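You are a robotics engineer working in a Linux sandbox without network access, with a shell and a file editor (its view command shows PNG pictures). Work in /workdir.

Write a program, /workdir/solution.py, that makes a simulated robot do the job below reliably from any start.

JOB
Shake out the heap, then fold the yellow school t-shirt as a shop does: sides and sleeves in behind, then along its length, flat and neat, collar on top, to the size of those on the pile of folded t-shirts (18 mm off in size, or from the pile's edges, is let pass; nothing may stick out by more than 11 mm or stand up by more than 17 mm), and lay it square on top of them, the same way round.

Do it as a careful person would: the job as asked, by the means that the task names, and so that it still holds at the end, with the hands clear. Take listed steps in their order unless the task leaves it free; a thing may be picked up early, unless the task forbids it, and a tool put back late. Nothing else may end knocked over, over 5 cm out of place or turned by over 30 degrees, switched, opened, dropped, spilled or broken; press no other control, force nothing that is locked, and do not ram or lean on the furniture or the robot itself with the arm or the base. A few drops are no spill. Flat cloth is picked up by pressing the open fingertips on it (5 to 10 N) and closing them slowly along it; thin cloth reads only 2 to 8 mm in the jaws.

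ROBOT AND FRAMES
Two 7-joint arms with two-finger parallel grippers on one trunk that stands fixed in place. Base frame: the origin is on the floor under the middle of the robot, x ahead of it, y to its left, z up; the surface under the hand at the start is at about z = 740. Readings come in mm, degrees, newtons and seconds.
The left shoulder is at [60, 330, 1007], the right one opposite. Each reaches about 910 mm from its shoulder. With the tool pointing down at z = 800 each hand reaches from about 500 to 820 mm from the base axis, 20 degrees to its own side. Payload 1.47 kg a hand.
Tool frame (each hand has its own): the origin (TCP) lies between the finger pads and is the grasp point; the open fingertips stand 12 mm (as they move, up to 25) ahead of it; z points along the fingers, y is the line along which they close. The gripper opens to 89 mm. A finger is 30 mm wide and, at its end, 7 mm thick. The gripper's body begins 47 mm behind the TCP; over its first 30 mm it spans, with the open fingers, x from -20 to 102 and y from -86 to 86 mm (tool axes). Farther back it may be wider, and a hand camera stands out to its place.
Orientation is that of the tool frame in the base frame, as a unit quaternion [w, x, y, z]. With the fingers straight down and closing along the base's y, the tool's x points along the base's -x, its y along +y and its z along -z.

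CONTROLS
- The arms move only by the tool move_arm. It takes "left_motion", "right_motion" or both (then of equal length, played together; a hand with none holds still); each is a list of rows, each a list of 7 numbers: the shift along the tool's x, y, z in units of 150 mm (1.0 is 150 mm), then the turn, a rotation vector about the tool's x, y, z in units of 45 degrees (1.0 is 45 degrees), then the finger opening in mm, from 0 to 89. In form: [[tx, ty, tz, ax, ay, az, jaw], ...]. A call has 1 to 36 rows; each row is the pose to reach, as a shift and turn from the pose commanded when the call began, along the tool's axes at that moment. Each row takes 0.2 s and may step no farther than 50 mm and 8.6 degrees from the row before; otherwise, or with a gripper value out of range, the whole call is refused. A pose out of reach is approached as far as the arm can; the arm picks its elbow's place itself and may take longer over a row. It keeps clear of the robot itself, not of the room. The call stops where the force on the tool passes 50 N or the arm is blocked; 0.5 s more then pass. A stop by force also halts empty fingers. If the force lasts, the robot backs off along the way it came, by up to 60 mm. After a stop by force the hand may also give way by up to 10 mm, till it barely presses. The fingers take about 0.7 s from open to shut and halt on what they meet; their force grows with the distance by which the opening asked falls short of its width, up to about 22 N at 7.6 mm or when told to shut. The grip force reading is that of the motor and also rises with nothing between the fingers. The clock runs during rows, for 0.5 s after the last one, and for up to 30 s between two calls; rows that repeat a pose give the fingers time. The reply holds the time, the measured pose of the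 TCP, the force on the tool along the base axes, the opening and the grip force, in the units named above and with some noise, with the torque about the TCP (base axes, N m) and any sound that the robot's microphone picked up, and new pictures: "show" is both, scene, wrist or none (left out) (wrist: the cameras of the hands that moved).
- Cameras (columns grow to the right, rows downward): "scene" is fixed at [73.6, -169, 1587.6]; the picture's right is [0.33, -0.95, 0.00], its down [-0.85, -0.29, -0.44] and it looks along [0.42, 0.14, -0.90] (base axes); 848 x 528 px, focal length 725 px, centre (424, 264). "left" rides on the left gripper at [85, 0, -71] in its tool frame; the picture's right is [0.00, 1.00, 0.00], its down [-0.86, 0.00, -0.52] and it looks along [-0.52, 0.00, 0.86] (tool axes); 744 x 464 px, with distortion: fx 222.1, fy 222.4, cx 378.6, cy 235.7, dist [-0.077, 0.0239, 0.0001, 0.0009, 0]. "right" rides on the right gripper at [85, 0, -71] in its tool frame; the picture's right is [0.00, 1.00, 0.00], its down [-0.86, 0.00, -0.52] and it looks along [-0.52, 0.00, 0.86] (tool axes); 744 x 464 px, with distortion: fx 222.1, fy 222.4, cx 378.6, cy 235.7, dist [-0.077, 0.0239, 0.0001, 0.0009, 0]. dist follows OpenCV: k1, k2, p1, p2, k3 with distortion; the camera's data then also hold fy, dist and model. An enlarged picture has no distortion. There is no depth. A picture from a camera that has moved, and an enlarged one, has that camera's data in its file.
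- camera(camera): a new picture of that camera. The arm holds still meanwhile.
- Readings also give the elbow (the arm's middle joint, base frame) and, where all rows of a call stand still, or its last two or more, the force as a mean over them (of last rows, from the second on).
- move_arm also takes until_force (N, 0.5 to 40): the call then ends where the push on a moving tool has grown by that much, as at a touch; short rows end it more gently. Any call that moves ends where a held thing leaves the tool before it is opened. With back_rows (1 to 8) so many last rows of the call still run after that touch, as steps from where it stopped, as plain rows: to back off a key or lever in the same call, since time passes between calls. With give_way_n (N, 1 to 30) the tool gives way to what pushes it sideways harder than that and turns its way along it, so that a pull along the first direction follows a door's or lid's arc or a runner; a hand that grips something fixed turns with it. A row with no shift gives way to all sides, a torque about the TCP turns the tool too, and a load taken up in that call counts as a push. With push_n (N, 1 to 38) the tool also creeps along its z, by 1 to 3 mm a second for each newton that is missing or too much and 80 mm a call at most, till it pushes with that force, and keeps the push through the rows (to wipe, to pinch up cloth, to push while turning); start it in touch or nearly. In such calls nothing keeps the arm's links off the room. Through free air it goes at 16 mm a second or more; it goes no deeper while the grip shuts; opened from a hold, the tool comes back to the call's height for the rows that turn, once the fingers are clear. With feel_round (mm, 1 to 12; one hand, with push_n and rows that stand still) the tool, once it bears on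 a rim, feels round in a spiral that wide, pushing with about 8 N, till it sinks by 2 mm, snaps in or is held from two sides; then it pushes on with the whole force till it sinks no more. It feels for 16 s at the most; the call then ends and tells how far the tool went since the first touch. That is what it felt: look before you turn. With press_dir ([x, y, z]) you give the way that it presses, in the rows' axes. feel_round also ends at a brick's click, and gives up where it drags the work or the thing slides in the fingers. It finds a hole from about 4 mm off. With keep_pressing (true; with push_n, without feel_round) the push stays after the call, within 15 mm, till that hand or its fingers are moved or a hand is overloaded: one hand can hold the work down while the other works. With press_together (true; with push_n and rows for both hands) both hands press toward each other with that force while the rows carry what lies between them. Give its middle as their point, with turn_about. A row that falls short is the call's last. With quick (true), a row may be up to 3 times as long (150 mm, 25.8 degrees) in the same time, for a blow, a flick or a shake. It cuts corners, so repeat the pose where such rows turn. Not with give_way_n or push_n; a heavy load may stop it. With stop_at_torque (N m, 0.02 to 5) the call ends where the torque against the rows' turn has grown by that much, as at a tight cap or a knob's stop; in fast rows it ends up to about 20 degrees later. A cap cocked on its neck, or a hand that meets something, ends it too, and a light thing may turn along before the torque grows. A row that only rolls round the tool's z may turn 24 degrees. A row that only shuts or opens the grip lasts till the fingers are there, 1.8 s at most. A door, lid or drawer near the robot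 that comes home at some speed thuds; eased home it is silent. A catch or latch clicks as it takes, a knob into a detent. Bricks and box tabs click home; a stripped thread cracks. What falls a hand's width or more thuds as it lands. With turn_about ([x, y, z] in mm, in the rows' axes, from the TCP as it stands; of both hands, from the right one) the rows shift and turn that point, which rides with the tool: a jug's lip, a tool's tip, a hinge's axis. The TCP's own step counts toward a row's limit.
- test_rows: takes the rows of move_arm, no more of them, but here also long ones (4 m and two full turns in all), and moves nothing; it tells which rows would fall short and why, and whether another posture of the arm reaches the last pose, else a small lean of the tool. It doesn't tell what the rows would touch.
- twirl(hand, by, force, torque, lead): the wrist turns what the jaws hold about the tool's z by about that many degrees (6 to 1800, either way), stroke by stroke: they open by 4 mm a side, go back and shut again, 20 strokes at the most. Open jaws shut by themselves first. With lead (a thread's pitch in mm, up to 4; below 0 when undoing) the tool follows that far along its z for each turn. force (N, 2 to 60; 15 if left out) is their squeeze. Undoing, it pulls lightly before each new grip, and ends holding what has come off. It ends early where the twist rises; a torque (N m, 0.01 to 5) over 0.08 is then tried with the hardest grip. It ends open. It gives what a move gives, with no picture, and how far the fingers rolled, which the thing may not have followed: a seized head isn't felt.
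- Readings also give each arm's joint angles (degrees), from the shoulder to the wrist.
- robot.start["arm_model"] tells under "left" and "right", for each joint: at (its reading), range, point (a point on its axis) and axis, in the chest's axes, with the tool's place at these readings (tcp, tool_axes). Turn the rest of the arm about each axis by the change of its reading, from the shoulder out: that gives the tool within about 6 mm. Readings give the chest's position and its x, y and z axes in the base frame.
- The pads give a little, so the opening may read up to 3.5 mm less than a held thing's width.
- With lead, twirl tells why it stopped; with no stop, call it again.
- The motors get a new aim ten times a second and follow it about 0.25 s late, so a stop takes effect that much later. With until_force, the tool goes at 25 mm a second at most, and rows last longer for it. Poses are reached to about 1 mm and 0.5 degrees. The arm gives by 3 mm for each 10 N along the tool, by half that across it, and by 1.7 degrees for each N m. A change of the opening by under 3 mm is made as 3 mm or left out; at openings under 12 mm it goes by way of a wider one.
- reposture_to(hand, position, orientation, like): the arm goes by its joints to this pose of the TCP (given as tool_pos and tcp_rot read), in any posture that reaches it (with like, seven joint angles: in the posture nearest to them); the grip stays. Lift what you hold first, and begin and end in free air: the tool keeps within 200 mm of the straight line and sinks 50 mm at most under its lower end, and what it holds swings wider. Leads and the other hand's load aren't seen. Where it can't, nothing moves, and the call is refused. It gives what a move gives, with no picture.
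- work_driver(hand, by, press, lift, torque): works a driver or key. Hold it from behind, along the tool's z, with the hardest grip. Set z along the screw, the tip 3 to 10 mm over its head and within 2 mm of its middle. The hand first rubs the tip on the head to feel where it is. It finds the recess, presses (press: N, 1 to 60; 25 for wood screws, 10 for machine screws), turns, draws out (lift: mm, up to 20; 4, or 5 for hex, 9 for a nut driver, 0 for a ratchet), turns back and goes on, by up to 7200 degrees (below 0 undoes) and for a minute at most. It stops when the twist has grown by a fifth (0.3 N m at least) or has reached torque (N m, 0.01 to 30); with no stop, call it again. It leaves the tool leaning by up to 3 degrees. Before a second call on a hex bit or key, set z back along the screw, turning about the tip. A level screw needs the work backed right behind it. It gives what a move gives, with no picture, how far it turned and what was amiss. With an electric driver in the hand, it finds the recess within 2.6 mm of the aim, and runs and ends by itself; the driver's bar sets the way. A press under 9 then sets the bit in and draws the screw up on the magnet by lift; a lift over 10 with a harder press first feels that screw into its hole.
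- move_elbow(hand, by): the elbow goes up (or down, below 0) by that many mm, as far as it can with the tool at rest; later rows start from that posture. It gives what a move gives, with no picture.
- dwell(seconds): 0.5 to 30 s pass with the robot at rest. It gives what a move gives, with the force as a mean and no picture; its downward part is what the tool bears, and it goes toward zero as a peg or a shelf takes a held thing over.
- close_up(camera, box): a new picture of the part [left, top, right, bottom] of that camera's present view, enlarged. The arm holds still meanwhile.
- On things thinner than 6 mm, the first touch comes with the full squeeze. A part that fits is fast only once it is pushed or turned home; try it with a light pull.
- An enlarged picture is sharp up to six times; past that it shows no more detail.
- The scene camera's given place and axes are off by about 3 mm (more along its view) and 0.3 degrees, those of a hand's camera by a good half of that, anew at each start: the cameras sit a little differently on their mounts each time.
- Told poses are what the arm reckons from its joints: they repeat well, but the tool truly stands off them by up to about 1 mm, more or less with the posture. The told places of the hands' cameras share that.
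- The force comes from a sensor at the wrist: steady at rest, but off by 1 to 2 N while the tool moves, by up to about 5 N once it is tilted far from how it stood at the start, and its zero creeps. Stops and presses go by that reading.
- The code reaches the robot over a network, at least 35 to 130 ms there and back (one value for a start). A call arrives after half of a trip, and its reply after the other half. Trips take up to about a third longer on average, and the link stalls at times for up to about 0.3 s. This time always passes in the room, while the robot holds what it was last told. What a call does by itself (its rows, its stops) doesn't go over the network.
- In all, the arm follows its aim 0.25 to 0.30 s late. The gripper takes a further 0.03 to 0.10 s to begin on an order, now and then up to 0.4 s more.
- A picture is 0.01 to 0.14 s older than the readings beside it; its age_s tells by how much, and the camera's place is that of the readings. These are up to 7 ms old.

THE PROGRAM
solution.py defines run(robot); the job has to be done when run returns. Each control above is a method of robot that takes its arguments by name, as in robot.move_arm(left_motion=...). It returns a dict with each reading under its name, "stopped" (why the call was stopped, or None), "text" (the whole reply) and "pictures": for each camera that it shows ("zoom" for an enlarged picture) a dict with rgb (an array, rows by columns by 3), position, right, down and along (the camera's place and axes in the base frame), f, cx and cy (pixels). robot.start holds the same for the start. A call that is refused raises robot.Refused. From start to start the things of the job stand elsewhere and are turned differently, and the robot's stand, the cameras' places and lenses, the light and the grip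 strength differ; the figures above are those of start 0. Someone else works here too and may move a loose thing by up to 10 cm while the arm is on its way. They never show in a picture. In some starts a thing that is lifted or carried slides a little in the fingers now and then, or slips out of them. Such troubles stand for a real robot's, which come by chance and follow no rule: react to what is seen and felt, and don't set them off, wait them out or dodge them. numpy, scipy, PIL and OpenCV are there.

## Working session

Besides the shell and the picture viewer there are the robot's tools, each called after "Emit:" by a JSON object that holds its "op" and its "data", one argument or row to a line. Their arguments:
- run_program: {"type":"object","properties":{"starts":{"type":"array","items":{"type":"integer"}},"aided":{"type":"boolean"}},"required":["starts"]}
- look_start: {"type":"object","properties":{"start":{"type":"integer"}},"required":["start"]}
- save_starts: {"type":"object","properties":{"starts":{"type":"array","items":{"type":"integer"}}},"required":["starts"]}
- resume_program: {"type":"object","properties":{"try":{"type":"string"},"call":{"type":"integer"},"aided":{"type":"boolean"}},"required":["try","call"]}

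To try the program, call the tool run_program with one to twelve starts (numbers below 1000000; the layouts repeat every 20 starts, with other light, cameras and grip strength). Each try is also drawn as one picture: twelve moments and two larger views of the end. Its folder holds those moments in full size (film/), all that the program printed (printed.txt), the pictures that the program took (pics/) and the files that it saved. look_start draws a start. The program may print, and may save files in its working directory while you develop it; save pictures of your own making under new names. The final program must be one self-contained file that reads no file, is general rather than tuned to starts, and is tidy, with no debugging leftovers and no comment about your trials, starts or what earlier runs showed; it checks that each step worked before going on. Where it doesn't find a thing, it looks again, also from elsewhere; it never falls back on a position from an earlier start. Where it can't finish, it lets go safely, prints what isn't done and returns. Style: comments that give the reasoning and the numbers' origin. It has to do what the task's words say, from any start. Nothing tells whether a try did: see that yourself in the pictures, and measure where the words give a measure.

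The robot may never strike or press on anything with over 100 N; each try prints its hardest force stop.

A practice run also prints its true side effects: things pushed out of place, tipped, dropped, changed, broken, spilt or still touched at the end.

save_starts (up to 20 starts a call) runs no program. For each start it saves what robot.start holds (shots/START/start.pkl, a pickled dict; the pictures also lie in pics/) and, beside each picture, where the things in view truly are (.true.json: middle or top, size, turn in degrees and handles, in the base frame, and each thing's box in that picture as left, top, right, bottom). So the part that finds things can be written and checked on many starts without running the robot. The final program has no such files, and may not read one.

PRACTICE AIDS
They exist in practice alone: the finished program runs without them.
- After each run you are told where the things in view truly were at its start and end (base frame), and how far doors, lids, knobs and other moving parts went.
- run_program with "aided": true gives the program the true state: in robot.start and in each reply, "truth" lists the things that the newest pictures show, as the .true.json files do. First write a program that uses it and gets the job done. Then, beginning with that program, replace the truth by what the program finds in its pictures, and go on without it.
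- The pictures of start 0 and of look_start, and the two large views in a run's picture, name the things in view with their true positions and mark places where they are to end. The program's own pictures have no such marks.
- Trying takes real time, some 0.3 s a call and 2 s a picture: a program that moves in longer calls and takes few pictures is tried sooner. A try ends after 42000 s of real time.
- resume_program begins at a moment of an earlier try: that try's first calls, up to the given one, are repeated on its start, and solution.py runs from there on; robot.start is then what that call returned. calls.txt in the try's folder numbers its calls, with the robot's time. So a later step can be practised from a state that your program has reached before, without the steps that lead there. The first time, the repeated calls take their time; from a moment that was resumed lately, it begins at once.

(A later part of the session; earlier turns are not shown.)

```bash
cd /workdir; wc -l dev/p*.py; cat dev/p3_moves.py
```

```text
  326 dev/p1_arms.py
  367 dev/p2_sight.py
  593 dev/p3_moves.py
  103 dev/p4_job.py
   19 dev/pinches.py
 1408 total


# --------------------------------------------------------------------- moves

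def stand_back(arms, before, poses):
    """Finish the given legs, which let go of the cloth, and come to rest at the poses."""
    try:
        arms.go(*before, leg(poses, QUICK), leg())
    except Setback:
        let_go(arms)
        arms.go(leg(poses, QUICK), leg())
    if not arms.exact:
        arms.reposture()


def survey(arms, before=()):
    """Look at the work area with both hands, or else over the rest of the table."""
    stand_back(arms, before, {hand: view_pose(hand) for hand in HANDS})
    with contextlib.suppress(Setback):
        return Shirt([arms.zoom(hand, [170, 0, 590, 265]) for hand in HANDS])
    for place in ((450, -450), (700, -450), (700, -100), (400, -100)):
        with contextlib.suppress(Setback):
            return Shirt([look_down(arms, place, TABLE, 330)])
    raise Setback("the shirt is not in sight")


def look_down(arms, xy, z, radius, before=()):
    """Look from above with the right hand."""
    above = pose("right", np.add(xy, [0, 10]), 1100, OUTWARD["right"], 89)
    stand_back(arms, before, {"right": above, "left": view_pose("left", y=450)})
    return arms.zoom_on("right", xy, z, radius)


class Grip:
    """A pinch at an edge. One pad stays at spot, on the cloth; the other starts on
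    the table beyond the edge and sweeps the cloth up against it, so that the rest
    lies still. The hand tilts so that the outer finger is the lower one: on an
    upright hand it would pass over the edge, as the inner one rests on the cloth.
    Astride a loose tip, both pads close on spot."""

    def __init__(self, hand, spot, inward, jaw, tilt=6., astride=False, least=ONE_LAYER):
        self.hand, self.spot, self.inward = hand, np.array(spot, float), unit(inward)
        self.jaw, self.tilt, self.astride = jaw, tilt, astride
        self.least = least  # what the shut jaws are to read
        # Aiming 2 mm under the table presses with about 5 N. Close to its shoulder
        # the arm is so stiff that it bounces on the bare table, so there it only grazes.
        self.height = np.interp(norm(self.spot - SHOULDER[hand][:2]), [420, 520], [-.2, -2])
        self.yaw = None

    def yaws(self):
        """The yaws that close the fingers along inward and that the wrist can take."""
        yaws = heading(self.inward) + 90 + 180 * np.arange(-4, 4)
        return [yaw for yaw in yaws if abs(winding(self.hand, self.spot, yaw)) < 165]

    def pose(self, jaw, up=0.):
        # Wide fingers grow longer as they close, faster than the arm follows.
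        up += min(1.2, 24.6 - tip_length(jaw)) if jaw > 40 else 0
        middle = self.spot if self.astride else self.spot - self.inward * jaw / 2
        q = tips_at(self.hand, middle, self.height + up, self.yaw, jaw, self.tilt * self.inward)
        q[2] += (jaw / 2 + 4) * np.sin(np.radians(max(q[4:6] @ self.inward, 0)))
        return q


def pinch_legs(grips, parked):
    """The legs to just over the cloth, those that sweep it up, and those that
    squeeze it, which is done off the table."""
    def all_at(share, up=0.):
        return {g.hand: g.pose(share * g.jaw, up) for g in grips}

    return ([leg(all_at(1, 75) | parked, QUICK), leg(all_at(1, 7))],
            [leg(all_at(1), rows=2), leg(all_at(2 / 3)), leg(all_at(1 / 3, 1))],
            [leg(all_at(0, 3)), leg(), leg(all_at(0, 8))])


def pinch(arms, grips, before=(), parked=None, then=list):
    """Take the cloth and lift it a little. Where the grips have no yaw yet, they
    get those that keep the arms apart, also in the legs that then() gives."""
    parked = parked or {}

    def cost(yaws):
        for grip, yaw in zip(grips, yaws):
            grip.yaw = yaw
        gap = arms.gap([*before, *itertools.chain(*pinch_legs(grips, parked)), *then()])
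        return sum(abs(g.yaw - .9 * OUTWARD[g.hand]) for g in grips) - 10 * min(gap, 40)

    if grips[0].yaw is None:
        cost(min(itertools.product(*[grip.yaws() for grip in grips]), key=cost))
    log('PINCH', TAG[0], [(g.hand, g.spot.round().tolist(), round(g.yaw), g.pose(g.jaw)[4:6].round().tolist()) for g in grips])  #D
    for _ in range(3):
        down, sweep, squeeze = pinch_legs(grips, parked)
        arms.go(*before, *down)
        log('PRESS', TAG[0], [arms.reply[g.hand + '_contact_force'][2] for g in grips])  #D
        arms.go(*sweep, *squeeze, until_force=20)
        if arms.reply["stopped"]:
            log('BOUNCE', TAG[0])  #D
            arms.go(*squeeze)
        log('HELD', TAG[0], [arms.reply[g.hand + '_opening'] for g in grips])  #D
        grips = [g for g in grips if arms.reply[g.hand + "_opening"] <= g.least]
        if not grips:
            return
        log('EMPTY', TAG[0], [g.hand for g in grips])  #D
        before = [leg({grip.hand: grip.pose(grip.jaw, 8) for grip in grips}, rows=2)]
        for grip in grips:  # press harder and bite deeper
            grip.spot += -14 * left_of(grip.inward) if grip.astride else 6 * grip.inward
            grip.height -= .4
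    arms.check_hold([grip.hand for grip in grips])


def release_legs(arms, onward, height, stroke, rise):
    """Open on the spot, so that nothing is dragged, and then wider with the
    trailing finger in place. The edge that stood between the pads stays
    standing, so that finger then strokes it down, onward and a little higher."""
    def moved(distance, up):
        poses = {}
        for hand, direction in onward.items():
            q = arms.aim[hand]
            tips = q[:3] + orientation(q[3], q[4:6])[:, 2] * tip_length(q[6])
            xy = tips[:2] + direction * distance
            poses[hand] = tips_at(hand, xy, height + up, q[3], 34, q[4:6])
        return poses

    return [leg({hand: arms.aim[hand] + [0, 0, 0, 0, 0, 0, 20] for hand in onward}),
            leg(moved(17, rise / 2)), leg(moved(17 + stroke, rise), rows=2),
            leg(moved(20 + stroke, 70), QUICK)]


def let_go(arms):
    """After a setback: put down on the table what is still held aloft, and rise."""
    holding = [hand for hand in HANDS if arms.holds(hand)]
    if any(arms.aim[hand][2] > TABLE + 140 for hand in holding):
        places = {hand: (480, WORK_Y + 170 * SIDE[hand] * (len(holding) - 1)) for hand in holding}
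        aside = {hand: view_pose(hand, y=WORK_Y + 400 * SIDE[hand])
                 for hand in HANDS if hand not in holding}
        try:
            arms.go(leg(aside | {hand: arms.at(hand) for hand in holding}, 90),
                    leg({h: arms.at(h, xy, max(arms.aim[h][2], 1000), OUTWARD[h])
                         for h, xy in places.items()}, 90),
                    leg({h: arms.at(h, xy, TABLE + 90, OUTWARD[h]) for h, xy in places.items()}))
        except Setback as why:
            print("While putting the shirt down:", why)
    try:
        arms.go(leg({hand: np.r_[arms.aim[hand][:6], 50] for hand in HANDS}, rows=2),
                leg({h: np.r_[q[:2], max(q[2], 950), q[3:6], 50] for h, q in arms.aim.items()}))
        # Open hands that pull on each other have the cloth hooked on their fingers.
        if all(abs(arms.reply[hand + "_contact_force"][1]) > 5 for hand in HANDS):
            slack = abreast(arms, 480, 1000, 110, jaw=20)
            arms.go(leg(slack), *shake(slack, 3))
    except Setback as why:
        print("While letting go:", why)


def shake(poses, times):
    low = {hand: q - [0, 0, 120, 0, 0, 0, 0] for hand, q in poses.items()}
    return [leg(low, QUICK), leg(poses, QUICK), leg()] * times


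def abreast(arms, x, z, half_span, yaws=OUTWARD, jaw=0):
    y = max(WORK_Y, half_span - 240)  # the pile lies beyond y = -270
    return {h: arms.at(h, (x, y + SIDE[h] * half_span), z, yaws[h], jaw) for h in HANDS}


def pull_taut(arms, x, z, half_span, yaws=OUTWARD):
    """Part the hands, to half_span at most, till they pull with 3 N. That is far
    from what draws the cloth out of the fingers. Returns the half span reached."""
    arms.check_hold(HANDS)
    arms.go(leg(abreast(arms, x, z, half_span, yaws), 6), until_force=3)
    arms.check_hold(HANDS)
    log('stretched to', norm(arms.aim["left"][:2] - arms.aim["right"][:2]), 'of', 2 * half_span)  #D
    return norm(arms.aim["left"][:2] - arms.aim["right"][:2]) / 2


# ---------------------------------------------------------- opening the shirt

def tip_grip(hand, tip, inward):
    return Grip(hand, tip + 18 * inward, left_of(inward), 56, tilt=0, astride=True)


def shake_out(arms, tip, inward):
    """Hung from one corner, the shirt has the opposite corner lowest. Dragged
    down onto the table it shows that corner as a tail. Held by both, it unfolds."""
    tag('tip')  #D
    pinch(arms, [tip_grip("left", tip, inward)], parked={"right": view_pose("right", y=-480)})
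    high = {"left": arms.at("left", (440, -80), TABLE + 640, 250)}  # its diagonal is 600
    held = np.array([420., 490.])
    arms.go(leg({"left": arms.at("left", z=1000)}, 100), leg(high, 120), *shake(high, 2), leg(),
            leg({"left": arms.at("left", (440, -170), TABLE + 510, 250)}, 90),
            leg({"left": arms.at("left", held, TABLE + 90, 270),
                 "right": view_pose("right", 430, -150)}, 80))
    arms.check_hold(["left"])
    tag('tail')  #D
    shirt = Shirt([arms.zoom("right", [150, 0, 610, 285])])
    # Beyond y = 320 the cloth rises to the left hand.
    grip = tip_grip("right", *shirt.tip(norm(shirt.cells - held) * (shirt.cells[:, 1] < 320)))
    pinch(arms, [grip])
    half = min(norm(grip.spot - held) / 2, 290)
    arms.go(leg(abreast(arms, 480, 1150, half), 100))
    half = pull_taut(arms, 480, 1150, min(half + 130, 330)) - 5
    arms.go(*shake(abreast(arms, 480, 1150, half - 7), 2), leg(abreast(arms, 740, 1100, half), 90),
            leg(abreast(arms, 340, TABLE + 45, half), 70),
            leg(abreast(arms, 340, TABLE + 45, half, jaw=60)))
    return [leg({hand: arms.at(hand, z=880) for hand in HANDS}, QUICK)]


def hang_and_lay(arms, grips, length, away, full_span=0.):
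    """Lift the shirt by two places of one end, shake it and lay it out along x,
    its other end first. length is what hangs below the fingers, and full_span
    how far apart the two places are when nothing is gathered between them."""
    half = norm(grips[0].spot - grips[1].spot) / 2 + 4
    middle = (grips[0].spot + grips[1].spot) / 2
    # The shirt is to lie from x = 245, which keeps the hands off the trunk, to 735.
    begin, onward = (205, 1) if away else (785, -1)
    low, drop, high = TABLE + tip_length(0) + 7, length + 20, TABLE + length + 70

    def yaws():
        """The pinches are turned so that the line between them lies along y."""
        turn = wrap(90 - heading(grips[0].spot - grips[1].spot))
        return {grip.hand: grip.yaw + turn for grip in grips}

    def at(x, z):
        return abreast(arms, x, z, half, yaws())

    def lifting():
        return [leg({g.hand: pose(g.hand, g.spot + .3 * ([470, WORK_Y] - middle), 930, g.yaw, 0)
                     for g in grips}, 80), leg(at(470, high), 100)]

    def laying():
        # The hands come down in a slight bow. Straight down the slope would crumple
        # the tail; a fuller bow would make it slide on and leave a pleat.
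        down = [leg(at(begin + onward * (length + 20) * (done + .6 * done * (1 - done)),
                       low + drop * (1 - done)), QUICK) for done in np.linspace(.1, 1, 10)]
        return [*shake(at(470, high), 2), leg(at(begin, low + drop), 90), leg(), *down,
                leg(at(begin + onward * (length + 50), low), 15)]  # 30 mm pull it taut

    pinch(arms, grips, then=lambda: lifting() + laying())
    legs = lifting()
    if half < full_span / 2 - 6:
        arms.go(*legs)
        legs, half = [], pull_taut(arms, 470, high, full_span / 2, yaws()) - 2
    arms.go(*legs, *laying())
    arms.check_hold(HANDS)
    legs = release_legs(arms, {hand: np.array([onward, 0.]) for hand in HANDS}, 7, 22, 1)
    # A finger may be inside the hem; it comes out only if the hands give slack.
    clear = {hand: q + [0, -14 * SIDE[hand], 0, 0, 0, 0, 0] for hand, q in legs[-1][0].items()}
    return [*legs[:-1], leg(clear, QUICK),
            leg({hand: pose(hand, q[:2] - [0, 10 * SIDE[hand]], q[2] + 90, q[3], q[6])
                 for hand, q in clear.items()}, QUICK)]


def left_first(spots):
    return zip(HANDS, sorted(spots, key=lambda spot: -spot[1]))


def in_reach(grips):
    """Whether both hands can take their grips, side by side and off the trunk."""
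    return (abs(unit(grips[0].spot - grips[1].spot)[1]) > .35
            and all(norm(g.spot - SHOULDER[g.hand][:2]) < 760 and g.spot[0] > 250 for g in grips))


def shoulder_grips(shirt, fit):
    spots = [shirt.rim_near(fit.place((64, 190 * k)), fit.turned((-.89, .45 * k))) + 26 * fit.axis
             for k in (1, -1)]
    return [Grip(hand, spot, fit.axis, 44) for hand, spot in left_first(spots)]


def hem_grips(shirt, hem):
    """Near the side seams, where a pinch takes front and back alike. After a
    deeper bite the hem would stay turned back when the shirt is turned over."""
    spots = [shirt.rim_near(hem.place((0, k * (hem.width / 2 - 23))), hem.axis) - 24 * hem.axis
             for k in (1, -1)]
    return [Grip(hand, spot, -hem.axis, 36) for hand, spot in left_first(spots)]


def outward_of(fit, hand):
    """The direction from the shirt's middle line to that hand's side."""
    return left_of(fit.axis) * np.sign(fit.axis[0]) * SIDE[hand]


def edge_at(shirt, fit, hand, down):
    """How far the cloth reaches out on that hand's side, so far below the collar."""
    cells = shirt.cells[abs(fit.local(shirt.cells)[:, 0] - down) < 12]
    if not len(cells):
        raise Setback("the shirt is not where it was")
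    return ((cells - fit.origin) @ outward_of(fit, hand)).max()


def lies_ready(shirt, fits, slack):
    """Whether the shirt lies flat on its face, along x in the middle of the work
    area. A sleeve's end may be turned under, as it ends up inside anyway."""
    fit = fits["body"]
    aside = fit.local(shirt.cells)[:, 1]
    if 1 - fit.shown > .15 * slack or 1 - fits["top"].shown > .25 * slack:
        return False
    log('FLAT length', length_of(shirt, fit), 'span', aside.min(), aside.max(), 'outside', fit.outside, 'mid', fit.place((LENGTH / 2, 0)))  #D
    return (min(aside.max(), -aside.min()) > 195 and fit.outside < 5000 * slack
            and abs(length_of(shirt, fit) - LENGTH + 2) < 14 * slack and abs(fit.axis[0]) > .97
            and norm(fit.place((LENGTH / 2, 0)) - [490, WORK_Y]) < 45 and not shirt.face_up(fit))


def length_of(shirt, fit):
    cells = fit.local(shirt.cells)
    return np.percentile(cells[abs(cells[:, 1]) < 120, 0], 99.8)


def fetch(arms, xy):
    """Bring the shirt back from where only the right hand reaches. It may lie on
    the pile, so the fingers first feel how high that is."""
    tag('fetch')  #D
    shirt = Shirt([look_down(arms, xy, Pile.LEVEL, 330)], Pile.LEVEL)
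    grip = Grip("right", shirt.cells[np.argmin(norm(shirt.cells - shirt.centre))], (1, 0), 56,
                tilt=0, astride=True)
    grip.yaw = OUTWARD["right"]
    arms.go(leg({"right": grip.pose(grip.jaw, 170)}, QUICK),
            leg({"right": grip.pose(grip.jaw, 75)}))
    arms.go(leg({"right": grip.pose(grip.jaw)}, 4), until_force=5)
    grip.height += arms.position("right")[2] - grip.pose(grip.jaw)[2] - 1
    log('FELT', grip.height)  #D
    arms.go(leg({"right": grip.pose(grip.jaw, 200)}, QUICK))
    arms.reposture(["right"])
    pinch(arms, [grip])
    arms.go(leg({"right": arms.at("right", z=1200)}, 100))
    let_go(arms)


def open_up(arms, pile):
    """Take the best hold that the cloth offers, till it lies ready to be folded.
    Hung from its hem and laid down on its other face, the shirt falls smooth and
    its sleeves fall outward. Hung from its shoulders it shows the whole hem."""
    legs, history, deadline = [], [], arms.clock + OPENING_TIME
    for moves_left in reversed(range(20)):
        tag('look')  #D
        shirt = survey(arms, legs)
        fits, hem = fit_parts(shirt), find_hem(shirt)
        log('FIT', {k: (round(float(f.shown), 2), round(wrap(f.angle))) for k, f in fits.items()}, hem and (round(hem.width), round(hem.bow), round(hem.angle)), history)  #D
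        # A shirt that has been laid out often is as flat as it will get.
        if lies_ready(shirt, fits, slack=np.clip((history.count("hem") - 1) / 2, 1, 2)):
            return shirt, fits["body"]
        if arms.clock > deadline or not moves_left:
            break
        top = fits["top"]
        by_top = (top.shown > .75 and history[-1:] != ["top"]
                  and in_reach(shoulder_grips(shirt, top)))
        by_hem = hem and history[-5:] != ["hem"] * 5 and in_reach(hem_grips(shirt, hem))
        # A pinch on a side that lies folded in would keep it so.
        whole_hem = hem and (hem.width > 318 or fits["body"].shown > .8)
        legs = []
        try:
            if norm(shirt.centre - SHOULDER["left"][:2]) > 680:
                fetch(arms, shirt.centre)
            elif by_hem and (whole_hem or not by_top and history[-1:] == ["shake"]):
                history.append("hem")
                tag('hem')  #D
                legs = hang_and_lay(arms, hem_grips(shirt, hem), LENGTH - 22, hem.axis[0] < 0, 314)
            elif by_top:
                history.append("top")
                tag('shoulders')  #D
                legs = hang_and_lay(arms, shoulder_grips(shirt, top), LENGTH - 90, top.axis[0] < 0)
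            else:
                history.append("shake")
                legs = shake_out(arms, *loose_tip(shirt, pile, hem, top, history.count("shake")))
        except Setback as why:
            print("Opening the shirt:", why)
            log('SETBACK', why)  #D
            let_go(arms)
    raise Setback("the shirt would not lie flat")


def loose_tip(shirt, pile, hem, top, attempt):
    """A corner to hang the shirt from. What sticks out of a heap is mostly a
    sleeve. A tangle that has been laid down by two corners loosens from a third,
    on its far side. Of a hem, the end is taken that is not folded in."""
    offsets = shirt.cells - shirt.centre
    if hem:
        end = min(hem.line[[0, -1]], key=lambda end: norm(abs(top.local(end)) - HALF[-2]))
        scores = -norm(shirt.cells - end - 40 * unit(unit(end - hem.origin) + hem.axis))
    elif attempt == 1:
        scores = norm(offsets)
    else:
        scores = offsets @ way((0, -25, 25)[(attempt - 2) % 3])
    free = (~pile.covers(shirt.cells, 45) & (shirt.cells[:, 0] > 245)
            & (norm(shirt.cells - SHOULDER["left"][:2]) < 790))
    return shirt.tip(np.where(free, scores, -1e6))


# ------------------------------------------------------------------- folding

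def mirrored(grip, crease):
    return grip.spot + 2 * ((crease - grip.spot) @ grip.inward) * grip.inward


def arcs(grips, goals, heights, rows, bow):
    """Half ellipses, bow times as high as long. Half circles would drag the rest."""
    legs = []
    for angle in np.linspace(0, np.pi, rows + 1)[1:]:
        done, poses = (1 - np.cos(angle)) / 2, {}
        for grip, goal, height in zip(grips, goals, heights):
            span = goal - grip.spot
            up = 12 + (height - 12) * done + bow * (span @ grip.inward) * np.sin(angle)
            poses[grip.hand] = tips_at(grip.hand, grip.spot + done * span, up, grip.yaw, 0)
        legs.append(leg(poses, QUICK))
    return legs


def fold_over(arms, grips, goals, height, stroke, rise, rows, before=(), bow=.42):
    """Carry each grip over in an arc and lay it down at its goal."""
    hands = [grip.hand for grip in grips]
    parked = {h: view_pose(h, y=WORK_Y + 370 * SIDE[h]) for h in HANDS if h not in hands}
    heights = [height] * len(grips)
    pinch(arms, grips, before, parked, lambda: arcs(grips, goals, heights, rows, bow))
    arms.go(*arcs(grips, goals, heights, rows, bow))
    for h in hands: arms.zoom(h, (250, 130, 510, 330))  #D
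    arms.check_hold(hands)
    return release_legs(arms, {grip.hand: grip.inward for grip in grips}, height, stroke, rise)


def side_grip(shirt, fit, hand, part):
    """At the hem's corner, or in the middle of the sleeve's end, on that hand's side."""
    out = outward_of(fit, hand)
    if part == "hem":
        down, bite = length_of(shirt, fit) - 34, 25
    else:
        cells = shirt.cells[fit.local(shirt.cells)[:, 0] < 260]
        reach = (cells - fit.origin) @ out
        # The sleeve is what lies beyond the body, whose half width is 177. The middle
        # of its end is 22 mm nearer to the hem than the middle of its area.
        sleeve = cells[reach > min(185, reach.max() - 20)]
        down, bite = fit.local(sleeve.mean(0))[0] + 22, 29
    spot = fit.place((down, 0)) + (edge_at(shirt, fit, hand, down) - bite) * out
    return Grip(hand, spot, -out, bite + 16)


def fold_sides(arms, shirt, fit, width):
    """The hem's corners go first: they set the crease that the sleeves follow.
    That draws the sleeves 40 mm toward the hem, so each goes to the mirror image
    of where it lay before; else the side would be slack and bulge."""
    # A rolled side stands 5 mm beyond its crease at the hem, and 12 at the armpit.
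    creases = {"hem": width / 2 - 5, "sleeve": width / 2 - 12}
    goals = {(hand, part): mirrored(side_grip(shirt, fit, hand, part),
                                    fit.origin + crease * outward_of(fit, hand))
             for hand in HANDS for part, crease in creases.items()}
    for part, down, height, rows in (("hem", 430, 11, 5), ("sleeve", 160, 15, 7)):
        crease = creases[part]
        for attempt in range(4):
            hands = [hand for hand in HANDS if edge_at(shirt, fit, hand, down) > width / 2 + 22]
            if not hands:
                break
            if attempt == 3:
                raise Setback("a side would not stay folded")
            legs = []
            for hand in hands:
                tag(part + 'fold')  #D
                grip = side_grip(shirt, fit, hand, part)
                goal = goals.pop((hand, part), mirrored(grip, fit.origin - crease * grip.inward))
                log('GOAL', fit.local(grip.spot), fit.local(goal))  #D
                try:
                    legs = fold_over(arms, [grip], [goal], height, 22, 3, rows, legs)
                except Setback as why:
                    print("Folding a side:", why)
                    log('SETBACK', why)  #D
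                    let_go(arms)
                    legs = []
            tag(part + 's')  #D
            shirt = survey(arms, legs)
    strip = Box(shirt, fit.angle)
    log('WIDTHS', [(round(edge_at(shirt, fit, 'left', d)), round(edge_at(shirt, fit, 'right', d))) for d in range(50, 451, 50)])  #D
    if abs(strip.size[1] - width) > 30 or abs(strip.size[0] - LENGTH) > 50:
        raise Setback("the sides are not folded to size")
    return shirt, strip


def fold_length(arms, shirt, strip):
    """Bring the collar end over, which turns the front up and the flaps inside."""
    cells = strip.local(shirt.cells)
    hem = strip.size[0] / 2
    collar = np.percentile(cells[abs(cells[:, 1]) < 75, 0], .15)
    # The collar's tips go just past the hem; towing draws them back level with it.
    crease = strip.place(((collar + hem + 12) / 2, 0))
    shoulders = cells[abs(cells[:, 0] - collar - 55) < 15, 1]
    spots = [strip.place((cells[abs(cells[:, 1] - aside) < 4, 0].min() + 24, aside))
             for aside in (shoulders.min() + 19, shoulders.max() - 19)]
    grips = [Grip(hand, spot, strip.axis, 42, tilt=8) for hand, spot in left_first(spots)]
    tag('length')  #D
    # The arc is low: if this half stood upright, the sleeves would swing out of it.
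    legs = fold_over(arms, grips, [mirrored(grip, crease) for grip in grips], 21, 22, 7, 8, bow=.15)
    tag('folded')  #D
    return look_at_bundle(arms, Frame(strip.place((hem / 2, 0)), strip.angle), 0, legs)


def look_at_bundle(arms, guess, floor, before=()):
    """The bundle's rounded edges show at half its thickness of some 22 mm."""
    level = TABLE + floor + 11
    shirt = Shirt([look_down(arms, guess.origin, level, 260, before)], level)
    return shirt, Box(shirt, guess.angle)


# -------------------------------------------------------------------- towing

# Pulled by a corner, the bundle trails as if on a wheel this far behind the grip.
WHEELBASE = 95.
BITE = 42.  # from the corner; so deep, the pinch takes all the layers
NEAR_RIGHT = np.array([-1., -1.])  # the corner of the fold that leads to the pile


def tow_path(start, goal, pile):
    """Places and turns of a grip that tows from one frame (grip's place, direction
    from the bundle's middle to it) to another. Towed head-on over the pile's
    corner, the bundle is squeezed and shoves the pile. So it comes in square to
    the pile's left edge, about 50 degrees off its last heading, and then swings
    round. Up to that bend the wheel runs on the cubic curve that steers least."""
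    t, best = np.linspace(0, 1, 50)[:, None], None
    first, last = start.place((-WHEELBASE, 0)), goal.place((-WHEELBASE, 0))
    pulls = (40, 80, 140, 220, 320, 460, 620, 800)
    for swing, out, into in itertools.product((50, 42, 34, 26), pulls, pulls):
        # In steps of 10 mm: a bend of 160 mm radius, and last 50 mm straight.
        bend = goal.angle + np.r_[np.arange(swing - 1.8, 0, -3.6), np.zeros(5)]
        tail = np.cumsum(10 * way(bend).T, axis=0)
        knee, a, b = last - tail[-1], out * start.axis, into * way(goal.angle + swing)
        curve = (first + (3 * t ** 2 - 2 * t ** 3) * (knee - first)
                 + (t ** 3 - 2 * t ** 2 + t) * a + (t ** 3 - t ** 2) * b)
        slope = (6 * (t - t ** 2) * (knee - first)
                 + (3 * t ** 2 - 4 * t + 1) * a + (3 * t ** 2 - 2 * t) * b)
        wheel = np.vstack([curve, knee + tail])
        angles = np.unwrap(np.r_[np.degrees(np.arctan2(*slope.T[::-1])), bend], period=360)
        places = wheel + WHEELBASE * way(angles).T
        run = np.r_[0, np.cumsum(norm(np.diff(places, axis=0)))]
        steer = np.degrees(np.arctan2(WHEELBASE * abs(np.radians(np.diff(angles))),
                                      norm(np.diff(wheel, axis=0)))).max()
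        entry = angles[np.argmax(pile.covers(places))] - angles[-1]
        stretch = max(0, norm(places - SHOULDER["right"][:2]).max() - 715)
        cost = run[-1] / 12 + max(0, steer - 38) ** 2 / 25 + abs(entry - 50) + stretch / 2
        if best is None or cost < best[0]:
            best = cost, run, places, angles
            info = swing, out, into, 'steer', round(steer), 'stretch', round(stretch), 'entry', round(entry), 'run', round(run[-1])  #D
    _, run, places, angles = best
    log('TOW', *info)  #D
    steps = np.linspace(0, run[-1], int(run[-1] / 26) + 2)[1:]
    return (np.stack([np.interp(steps, run, c) for c in places.T], 1),
            np.interp(steps, run, angles) - angles[0])


def plan_tow(bundle, spot, pile):
    own = bundle.local(spot)
    log('own', own)  #D
    # The stiff fold is lifted more than the side, which moves the wheel 6 degrees off
    # the diagonal, toward the collar; 12 degrees where the bundle has to turn round.
    trail = heading(own) - (6.3 if bundle.axis[0] > 0 else 11.5)
    # The pinch draws the corner out, so the bundle follows some 15 mm late.
    return tow_path(Frame(spot, bundle.angle + trail),
                    Frame(pile.place(own + [-14, -9]), pile.angle + trail), pile)


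def tow(arms, shirt, bundle, pile):
    out = unit(bundle.turned(NEAR_RIGHT))
    aside = abs((shirt.rim - bundle.corner(NEAR_RIGHT)) @ left_of(out))
    corner = shirt.rim[np.argmax(shirt.rim @ out - .3 * aside)]
    grip = Grip("right", corner - (BITE - 5) * out, -out, 52, tilt=8, least=4.8)
    places, turns = plan_tow(bundle, grip.spot, pile)
    grip.yaw = min(grip.yaws(), key=lambda yaw: max(abs(winding("right", xy, yaw + turn))
                                                    for xy, turn in zip(places, turns)))
    tag('tow')  #D
    arms.aim["right"] = grip.pose(grip.jaw, 170)
    arms.reposture(["right"])
    pinch(arms, [grip])
    places, turns = plan_tow(bundle, grip.spot, pile)  # a second pinch bites deeper
    # Low over the table, up to twice the pile's height before its edge, and down
    # again over the last 230 mm.
    away = norm(np.maximum(abs(pile.local(places)) - pile.size / 2 - 6, 0))
    to_go = 26. * np.arange(len(places))[::-1]
    heights = np.where(np.cumsum(away == 0) > 0,
                       np.interp(to_go, [0, 60, 230], [pile.HEIGHT + 12, pile.HEIGHT + 21, 80]),
                       np.interp(away, [50, 130], [80, 16]))
    arms.go(*[leg({"right": tips_at("right", xy, up, grip.yaw + turn, 0)}, QUICK)
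              for xy, up, turn in zip(places, heights, turns)])
    peek(arms, 'right', 'arrived', (150, 60, 610, 400))  #D
    arms.check_hold(["right"])
    onward = {"right": unit(pile.turned(NEAR_RIGHT))}
    return release_legs(arms, onward, pile.HEIGHT + 14, BITE - 6, 7)


# A pat flattens only what is near the pads. These go round the rolled sides and
# the collar, and then over the sleeves in the middle.
PATS = np.array([(-75, -82), (0, -82), (75, -82), (85, -48), (95, 0), (85, 48),
                 (75, 82), (0, 82), (-75, 82), (-75, 0), (0, 30), (0, -30)])


def pat_down(pile, spots):
    """Legs that press the cloth at these spots of the pile. The eight layers are
    left 9 mm, which takes about 4 N; more does not make them flatter."""
    legs = []
    for spot in spots:
        over, on = ({"right": tips_at("right", pile.place(spot), pile.HEIGHT + up,
                                      pile.angle + OUTWARD["right"], 32)} for up in (48, 9))
        legs += [leg(over, QUICK), leg(on, rows=2), leg(), leg(over, QUICK)]
    return legs + [leg({"right": legs[-1][0]["right"] + [0, 0, 60, 0, 0, 0, 0]}, QUICK)]
```

```bash
cd /workdir; cat dev/p4_job.py; cat dev/p1_arms.py
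```

```text
# ------------------------------------------------------------------- the job

# The job's own limits: off in size or from the pile's edges, sticking out, standing up.
OFF_LIMIT, STICK_LIMIT, STAND_LIMIT = 18., 11., 17.
# In seconds. A shake takes 30, a lay 14, and folding and stacking 90.
OPENING_TIME = 260.
LAST_ROUND = 440.
# numpy raises the last two where a measure is taken of cloth that is not there.
TROUBLE = (Setback, ValueError, IndexError)


def find_pile(arms, near=None):
    """Look over the table's right part, and once more from right above the pile."""
    places = [(450, -470), (680, -470), (450, -250), (450, -620)]
    for place in ([] if near is None else [near]) + places:
        with contextlib.suppress(*TROUBLE):
            for _ in range(3):
                tag('pile')  #D
                pile = Pile(look_down(arms, place, Pile.LEVEL, 300))
                if pile.whole and norm(pile.origin - place) < 130:
                    return pile
                place = pile.origin
    raise Setback("the pile was not found")


def check_bundle(shirt, bundle, pile):
    if abs(bundle.size - pile.outline).max() > OFF_LIMIT:
        raise Setback("the folded shirt measures {:.0f} by {:.0f} mm".format(*bundle.size))
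    if bundle.bulge > STICK_LIMIT:
        raise Setback(f"a part of the folded shirt sticks out by {bundle.bulge:.0f} mm")
    if not shirt.face_up(Frame(bundle.place((bundle.size[0] / 2, 0)), bundle.angle + 180)):
        raise Setback("the collar is not on top")


def flatten(arms, pile, legs):
    """Pat the stacked shirt, and once more where it is still near the limit."""
    spots = PATS
    for _ in range(2):
        tag('placed')  #D
        shirt, bundle = look_at_bundle(arms, pile, pile.HEIGHT, legs + pat_down(pile, spots))
        # From 130 mm aside, a millimetre of height shifts the grain by almost half of one.
        aside = arms.at("right", arms.aim["right"][:2] + [130, 25])
        arms.go(leg({"right": aside}), leg(rows=2))
        tag('stereo')  #D
        views = [*shirt.pictures, arms.zoom_on("right", pile.origin, shirt.z, 260)]
        place, rise = highest_place(views, bundle, TABLE + pile.HEIGHT)
        if rise < STAND_LIMIT - 3:
            break
        # One pad and then the other comes down on the place; they are 40 mm apart.
        legs, spots = [], (pile.local(place) + [[20, 0], [-20, 0]]).clip(-95, 95)
    return shirt, bundle, rise


def stack(arms, shirt, bundle, pile):
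    shirt, bundle, rise = flatten(arms, pile, tow(arms, shirt, bundle, pile))
    pile.follow(shirt.pictures[0])
    rim = pile.local(shirt.rim)
    # Both the middle of each edge and its outermost point count.
    ends = np.array([pile.local(bundle.origin) + k * bundle.size / 2 for k in (-1, 1)])
    off = abs(abs(np.vstack([ends, rim.min(0), rim.max(0)])) - pile.outline / 2).max()
    log('RESULT off', pile.local(bundle.origin), 'turn', wrap(bundle.angle - pile.angle), 'size', bundle.size, 'bulge', bundle.bulge, 'edges', off, 'rise', rise, 'extent', rim.min(0), rim.max(0), 'pile', pile.outline)  #D
    print("On the pile of {:.0f} by {:.0f} mm: {:.0f} by {:.0f}, off its edges by {:.0f}, sticks "
          "out by {:.0f}, stands up by {:.0f}.".format(*pile.outline, *bundle.size, off,
                                                      bundle.bulge, rise))
    check_bundle(shirt, bundle, pile)
    if off > OFF_LIMIT:
        raise Setback("the folded shirt does not lie square on the pile")
    if rise > STAND_LIMIT:
        raise Setback("the folded shirt does not lie flat")


def job(arms):
    """A fold that misses a limit is shaken out and done afresh, while time lasts."""
    arms.reposture()
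    pile = find_pile(arms)
    for rounds_left in reversed(range(5)):
        try:
            shirt, fit = open_up(arms, pile)
            shirt, strip = fold_sides(arms, shirt, fit, pile.outline[1])
            shirt, bundle = fold_length(arms, shirt, strip)
            if rounds_left and arms.clock < LAST_ROUND:  # later, a poor fold is stacked anyway
                check_bundle(shirt, bundle, pile)
            pile = find_pile(arms, pile.origin)
            stack(arms, shirt, bundle, pile)
            return
        except TROUBLE as why:
            if not rounds_left or arms.clock > LAST_ROUND:
                raise
            print("Beginning again:", why)
            log('AGAIN', why)  #D
            let_go(arms)


def run(robot):
    arms = Arms(robot)
    try:
        job(arms)
        print("Done: the shirt lies folded on the pile.")
    except TROUBLE as why:
        print("Not done:", why)
        let_go(arms)
"""Shake out a heaped t-shirt, fold it as a shop does and lay it on the pile.

1. Open it: hang it from a corner, take the opposite corner too and lay it
   down; then take it by the shoulders, and last by the hem, till it lies flat
   on its face.
2. Fold the sides and sleeves onto its back, then the collar end over the hem.
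3. Tow the bundle onto the pile by a corner. Hung from one hand it would
   pleat, and only the right arm reaches the pile. Pat it flat there.

Every step is checked in the hand cameras and done again if it went wrong.
Lengths are in mm, angles in degrees and places in the base frame.
"""
import contextlib
import itertools

import cv2
import numpy as np
from scipy.spatial import cKDTree
from scipy.spatial.transform import Rotation
#D<
import json, os, time, traceback
_log = open('log.txt', 'a') if os.path.exists('printed.txt') else None
START = int(os.getcwd().split('start')[-1].split('_')[0]) if 'start' in os.getcwd() else int(os.environ.get('ST', 0))
def log(*a):
    s = ' '.join(str(np.round(x, 1).tolist()) if isinstance(x, (np.ndarray, float, np.floating)) else str(x) for x in a)
    if _log: _log.write(s + '\n'); _log.flush()
    else: print(s)
TAG = ['']
def tag(t): TAG[0] = t
def keep(arms, hand, reply):
    p = reply['pictures']['zoom']; name = f'z_{arms.n:03d}_{TAG[0]}_{hand}'
    if _log:
        cv2.imwrite(name + '.png', p['rgb'][..., ::-1]); json.dump({k: np.asarray(x).tolist() for k, x in p.items() if k != 'rgb'}, open(name + '.json', 'w'))
    for t in reply.get('truth') or []:
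        if 'yellow' in t['name'] and arms.noted != arms.clock:
            log('SNAP', TAG[0], 'n', arms.n, 'own', t['own_corners'], 'neck', t['neck'], 'open', t['lies_open'], 'top', t['top_z'], 'mid', t['centre'], 'corners', t['corners']); arms.noted = arms.clock
        if 'blue' in t['name'] and (t['centre'], t['yaw']) != arms.blue:
            arms.blue = t['centre'], t['yaw']; log('BLUE', t['centre'], t['yaw'] + 90)
def peek(arms, hand, t, box=(250, 130, 510, 330)):
    tag(t); arms.zoom(hand, box)
#D>

HANDS = ("left", "right")
SIDE = {"left": 1, "right": -1}
SHOULDER = {hand: np.array([60., 330. * SIDE[hand], 1007.]) for hand in HANDS}
TABLE = 740.
TABLE_LOW, TABLE_HIGH = np.array([200., -780.]), np.array([900., 420.])
# The shirt is worked on along this line: within reach of both hands, and with
# its 540 mm span clear of the pile and of the table's left edge.
WORK_Y = 40.
# With these yaws the hand cameras stand outward, so that they cannot meet.
OUTWARD = {hand: 270. * SIDE[hand] for hand in HANDS}
FINGERS_DOWN = np.diag([-1., 1., -1.])
QUICK = 140.  # mm a row; quick rows may be 150 long, plain ones 50
ONE_LAYER = 1.2  # shut jaws read 2 mm or more on cloth, and about 0 on nothing


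class Setback(Exception):
    """A step did not work out."""


# ------------------------------------------------------------------ geometry

def norm(v):
    return np.linalg.norm(v, axis=-1)


def unit(v):
    return np.asarray(v, float) / max(norm(v), 1e-9)


def heading(v):
    return float(np.degrees(np.arctan2(v[1], v[0])))


def way(angle):
    return np.array([np.cos(np.radians(angle)), np.sin(np.radians(angle))])


def left_of(v):
    return np.array([-v[1], v[0]])


def wrap(angle):
    return (angle + 180) % 360 - 180


class Frame:
    """A place and a heading on the table."""

    def __init__(self, origin, angle):
        self.origin, self.angle = np.array(origin, float), float(angle)

    @property
    def axis(self):
        return way(self.angle)

    def turned(self, v):
        return np.asarray(v, float) @ np.array([self.axis, left_of(self.axis)])

    def place(self, p):
        return self.turned(p) + self.origin

    def local(self, p):
        return (p - self.origin) @ np.array([self.axis, left_of(self.axis)]).T


# ------------------------------------------------------------------ the arms
# A pose is [x, y, z, yaw, lean toward x, lean toward y, jaw opening]. The yaw
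# is not wrapped, so it also tells how far the wrist is wound up.

def orientation(yaw, lean):
    tilt = Rotation.from_rotvec([lean[1], -lean[0], 0], degrees=True)
    turn = Rotation.from_euler("z", yaw, degrees=True)
    return (tilt * turn).as_matrix() @ FINGERS_DOWN


def tip_length(jaw):
    """How far the fingertips stand ahead of the TCP: they swing on 55 mm
    links, from 12 mm wide open to 25 mm nearly shut."""
    return np.sqrt(55. ** 2 - (jaw / 2 - 8.9) ** 2) - 29.7


def wrist_from_shoulder(hand, tcp, tool_z):
    """By the arm model the wrist is 247 mm behind the TCP and 76 mm aside."""
    v = tcp - 247 * tool_z - SHOULDER[hand]
    return v - 76 * unit(v - (v @ tool_z) * tool_z)


def lean_to_reach(hand, tcp, lean=(0, 0), limit=628):
    """Add the least outward lean that brings the wrist into reach (649 at most)."""
    out = unit((tcp - SHOULDER[hand])[:2])
    for extra in range(91):
        total = np.add(lean, extra * out)
        if norm(wrist_from_shoulder(hand, tcp, orientation(0, total)[:, 2])) <= limit:
            break
    return total


def pose(hand, xy, z, yaw, jaw, lean=(0, 0)):
    tcp = np.array([*xy, z], float)
    return np.array([*tcp, yaw, *lean_to_reach(hand, tcp, lean), jaw])


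def tips_at(hand, xy, height, yaw, jaw, lean=(0, 0)):
    """The pose that has the fingertips' middle at xy, so high over the table."""
    tips, total = np.array([*xy, TABLE + height]), lean
    for _ in range(3):
        tcp = tips - orientation(yaw, total)[:, 2] * tip_length(jaw)
        total = lean_to_reach(hand, tcp, lean, limit=640)
    # A leaning finger, 30 mm wide, touches down with a corner first.
    tcp[2] += 15 * np.sin(np.radians(abs(total @ way(yaw))))
    return np.array([*tcp, yaw, *total, jaw])


def view_pose(hand, x=480., y=None):
    """From here the hand's camera sees the work area, and the hand is aside."""
    y = WORK_Y + 270 * SIDE[hand] if y is None else y
    return pose(hand, (x, y), 1120, OUTWARD[hand], 89, (0, -12 * SIDE[hand]))


def winding(hand, xy, yaw):
    """The last joint's angle, near enough; its range is 175 to either side."""
    return SIDE[hand] * (yaw - heading(xy - SHOULDER[hand][:2])) - 180


def hull(hand, q):
    """Balls (centres, radii) that cover fingers, gripper, camera and arm."""
    turn, jaw = orientation(q[3], q[4:6]), q[6] / 2
    tool = np.array([[0, jaw, -3, 22], [0, -jaw, -3, 22], [0, jaw + 18, -60, 30],
                     [0, -jaw - 18, -60, 30], [0, 0, -100, 55], [0, 0, -160, 48],
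                     [0, 0, -230, 55], [88, 0, -75, 30], [55, 0, -115, 24]], float)
    wrist = wrist_from_shoulder(hand, q[:3], turn[:, 2])
    span, along = np.clip(norm(wrist), 100, 648), unit(wrist)
    # Upper arm 298, forearm 351, elbow up.
    foot = (298 ** 2 - 351 ** 2 + span ** 2) / (2 * span)
    up = unit(np.array([0, 0, 1.]) - along[2] * along)
    elbow = foot * along + np.sqrt(max(298 ** 2 - foot ** 2, 0)) * up
    arm = SHOULDER[hand] + np.vstack([np.linspace(wrist, elbow, 6),
                                      np.linspace(elbow, [0, 0, 0], 5)[1:],
                                      [[0, 0, -90], [0, 0, -180]]])
    return (np.vstack([q[:3] + tool[:, :3] @ turn.T, arm]),
            np.r_[tool[:, 3], np.full(len(arm), 66.)])


def clearance(left, right):
    (a, a_radii), (b, b_radii) = hull("left", left), hull("right", right)
    return (norm(a[:, None] - b) - a_radii[:, None] - b_radii).min()


def leg(poses=None, step=48., rows=1):
    """A straight move of the given hands, at so many mm a row at most."""
    return poses or {}, step, rows


class Arms:
    """Turns legs between absolute poses into the robot's relative rows."""

    def __init__(self, robot):
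        self.robot, self.reply = robot, robot.start
        self.aim = {hand: view_pose(hand) for hand in HANDS}
        self.exact = False  # whether self.aim is just what the robot aims at
        self.n = 0; self.noted = self.blue = None  #D

    @property
    def clock(self):
        return self.reply["clock"]

    def position(self, hand):
        return np.array(self.reply[hand + "_tool_pos"], float)

    def rotation(self, hand):
        w, x, y, z = self.reply[hand + "_tcp_rot"]
        return Rotation.from_quat([x, y, z, w]).as_matrix()

    def holds(self, hand):
        return self.aim[hand][6] < 1 and self.reply[hand + "_opening"] > ONE_LAYER

    def check_hold(self, hands):
        if not all(self.holds(hand) for hand in hands):
            raise Setback("the cloth is not in the fingers")

    def at(self, hand, xy=None, z=None, yaw=None, jaw=None):
        """The hand's present pose, but for what is given."""
        q = self.aim[hand]
        return pose(hand, q[:2] if xy is None else xy, q[2] if z is None else z,
                    q[3] if yaw is None else yaw, q[6] if jaw is None else jaw)

    def reposture(self, hands=HANDS):
        """Go to the aims by the joints, elbows up. That keeps the shoulders off
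        their limits and makes the aims exact again after a stopped call."""
        for hand in hands:
            q = self.aim[hand]
            x, y, z, w = Rotation.from_matrix(orientation(q[3], q[4:6])).as_quat()
            swing = -SIDE[hand] * heading(q[:2] - SHOULDER[hand][:2])
            try:
                self.reply = self.robot.reposture_to(
                    hand=hand, position=q[:3].tolist(), orientation=np.r_[w, x, y, z].tolist(),
                    like=[swing, 10, 0, 90, 0, 80, float(winding(hand, q[:2], q[3]))])
            except self.robot.Refused as refusal:
                log('REFUSED', refusal)  #D
                self.aim_at_readings(hand)
                raise Setback(f"a move was refused: {refusal}") from refusal
            self.n += 1; log(f'  #{self.n} reposture t', self.clock)  #D
        self.exact = True

    def aim_at_readings(self, hand):
        turn, q = self.rotation(hand), self.aim[hand]
        lean = unit(turn[:2, 2]) * np.degrees(np.arccos(np.clip(-turn[2, 2], -1, 1)))
        yaw = heading((FINGERS_DOWN @ orientation(0, lean).T @ turn @ FINGERS_DOWN)[:, 0])
        # The last joint's reading tells which of the equal yaws it is.
        near = (SIDE[hand] * (180 + self.reply[hand + "_joint angles"][6])
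                + heading(self.position(hand) - SHOULDER[hand]))
        self.aim[hand] = np.array([*self.position(hand), near + wrap(yaw - near), *lean, q[6]])
        self.exact = False

    def rows(self, legs):
        """The poses of both hands, row by row."""
        rows = [np.array([self.aim[hand] for hand in HANDS])]
        for poses, step, least in legs:
            begin = rows[-1]
            end = np.array([poses.get(hand, q) for hand, q in zip(HANDS, begin)])
            turn = 8. if step < 50 else 22.  # of the 8.6 or 25.8 allowed
            count = max(least, norm((end - begin)[:, :3]).max() / step,
                        norm((end - begin)[:, 3:6]).max() / turn)
            rows += list(np.linspace(begin, end, int(np.ceil(count - 1e-6)) + 1)[1:])
        return np.array(rows[1:])

    def gap(self, legs):
        return min(clearance(*row) for row in self.rows(legs))

    def go(self, *legs, until_force=None):
        gap = self.gap(legs)
        if gap < min(5, clearance(*self.aim.values()) - 1):
            raise Setback("the arms would meet")
        rows = self.rows(legs)
        hands = [hand for hand in HANDS if any(hand in poses for poses, _, _ in legs)]
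        for first in range(0, len(rows), 36):
            paths = {hand: rows[first:first + 36, HANDS.index(hand)] for hand in hands}
            t0, c0 = time.time(), self.clock  #D
            self.play(paths, until_force)
            self.n += 1; log(f"  #{self.n} rows {len(rows)} t {self.clock} dt {self.clock - c0:.1f} real {time.time() - t0:.0f} gap {gap:.0f}", self.reply['stopped'] or '', *[l for l in self.reply['text'].split('\n') if any(w in l for w in ('reach', 'sound', 'slip', 'short', 'left the'))])  #D
            for h in hands: log('     ', h, self.aim[h], 'off', self.position(h) - self.aim[h][:3], 'open', self.reply[h + '_opening'], 'F', np.array(self.reply[h + '_contact_force']))  #D
            # The arm gives by 3 mm for 10 N, so 12 mm off is no ordinary press.
            astray = any(norm(self.position(h) - self.aim[h][:3]) > 12 for h in hands)
            if astray or self.reply["stopped"] or "out of reach" in self.reply["text"]:
                for hand in hands:
                    self.aim_at_readings(hand)
                if not until_force and (astray or self.reply["stopped"]):
                    raise Setback("a move was cut short")
                if self.reply["stopped"]:
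                    return

    def play(self, paths, until_force):
        call = {"until_force": until_force} if until_force else {}
        for hand, path in paths.items():
            path = np.vstack([self.aim[hand], path])
            turns = np.array([orientation(q[3], q[4:6]) for q in path])
            shift = (path[:, :3] - path[0, :3]) @ turns[0]
            turn = Rotation.from_matrix(turns[0].T @ turns)
            if (norm(np.diff(shift, axis=0)).max() > 49.5
                    or np.degrees((turn[:-1].inv() * turn[1:]).magnitude()).max() > 8.5):
                call["quick"] = True
            call[hand + "_motion"] = np.c_[shift / 150, turn.as_rotvec(degrees=True) / 45,
                                           path[:, 6].clip(0, 89)][1:].tolist()
        try:
            self.reply = self.robot.move_arm(**call)
        except self.robot.Refused as refusal:
            raise Setback(f"a move was refused: {refusal}") from refusal
        self.aim.update({hand: path[-1].copy() for hand, path in paths.items()})

    def zoom(self, hand, box):
        reply = self.robot.close_up(camera=hand, box=[int(edge) for edge in box])
        self.n += 1; keep(self, hand, reply)  #D
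        return reply["pictures"]["zoom"]

    def zoom_on(self, hand, xy, z, radius):
        """A picture of a disc; the camera's nominal data do for framing it."""
        turn = self.rotation(hand)
        camera = dict(position=self.position(hand) + turn @ [85, 0, -71], right=turn[:, 1],
                      down=turn @ [-.856, 0, -.517], along=turn @ [-.517, 0, .856],
                      f=222., cx=378., cy=236.)
        u, v = project(camera, [[*(xy + radius * way(a)), z] for a in range(0, 360, 30)])
        # Below row 268 the fingers come into view.
        return self.zoom(hand, [u.min().clip(0, 680), v.min().clip(0, 200),
                                u.max().clip(60, 744), v.max().clip(60, 268)])
```

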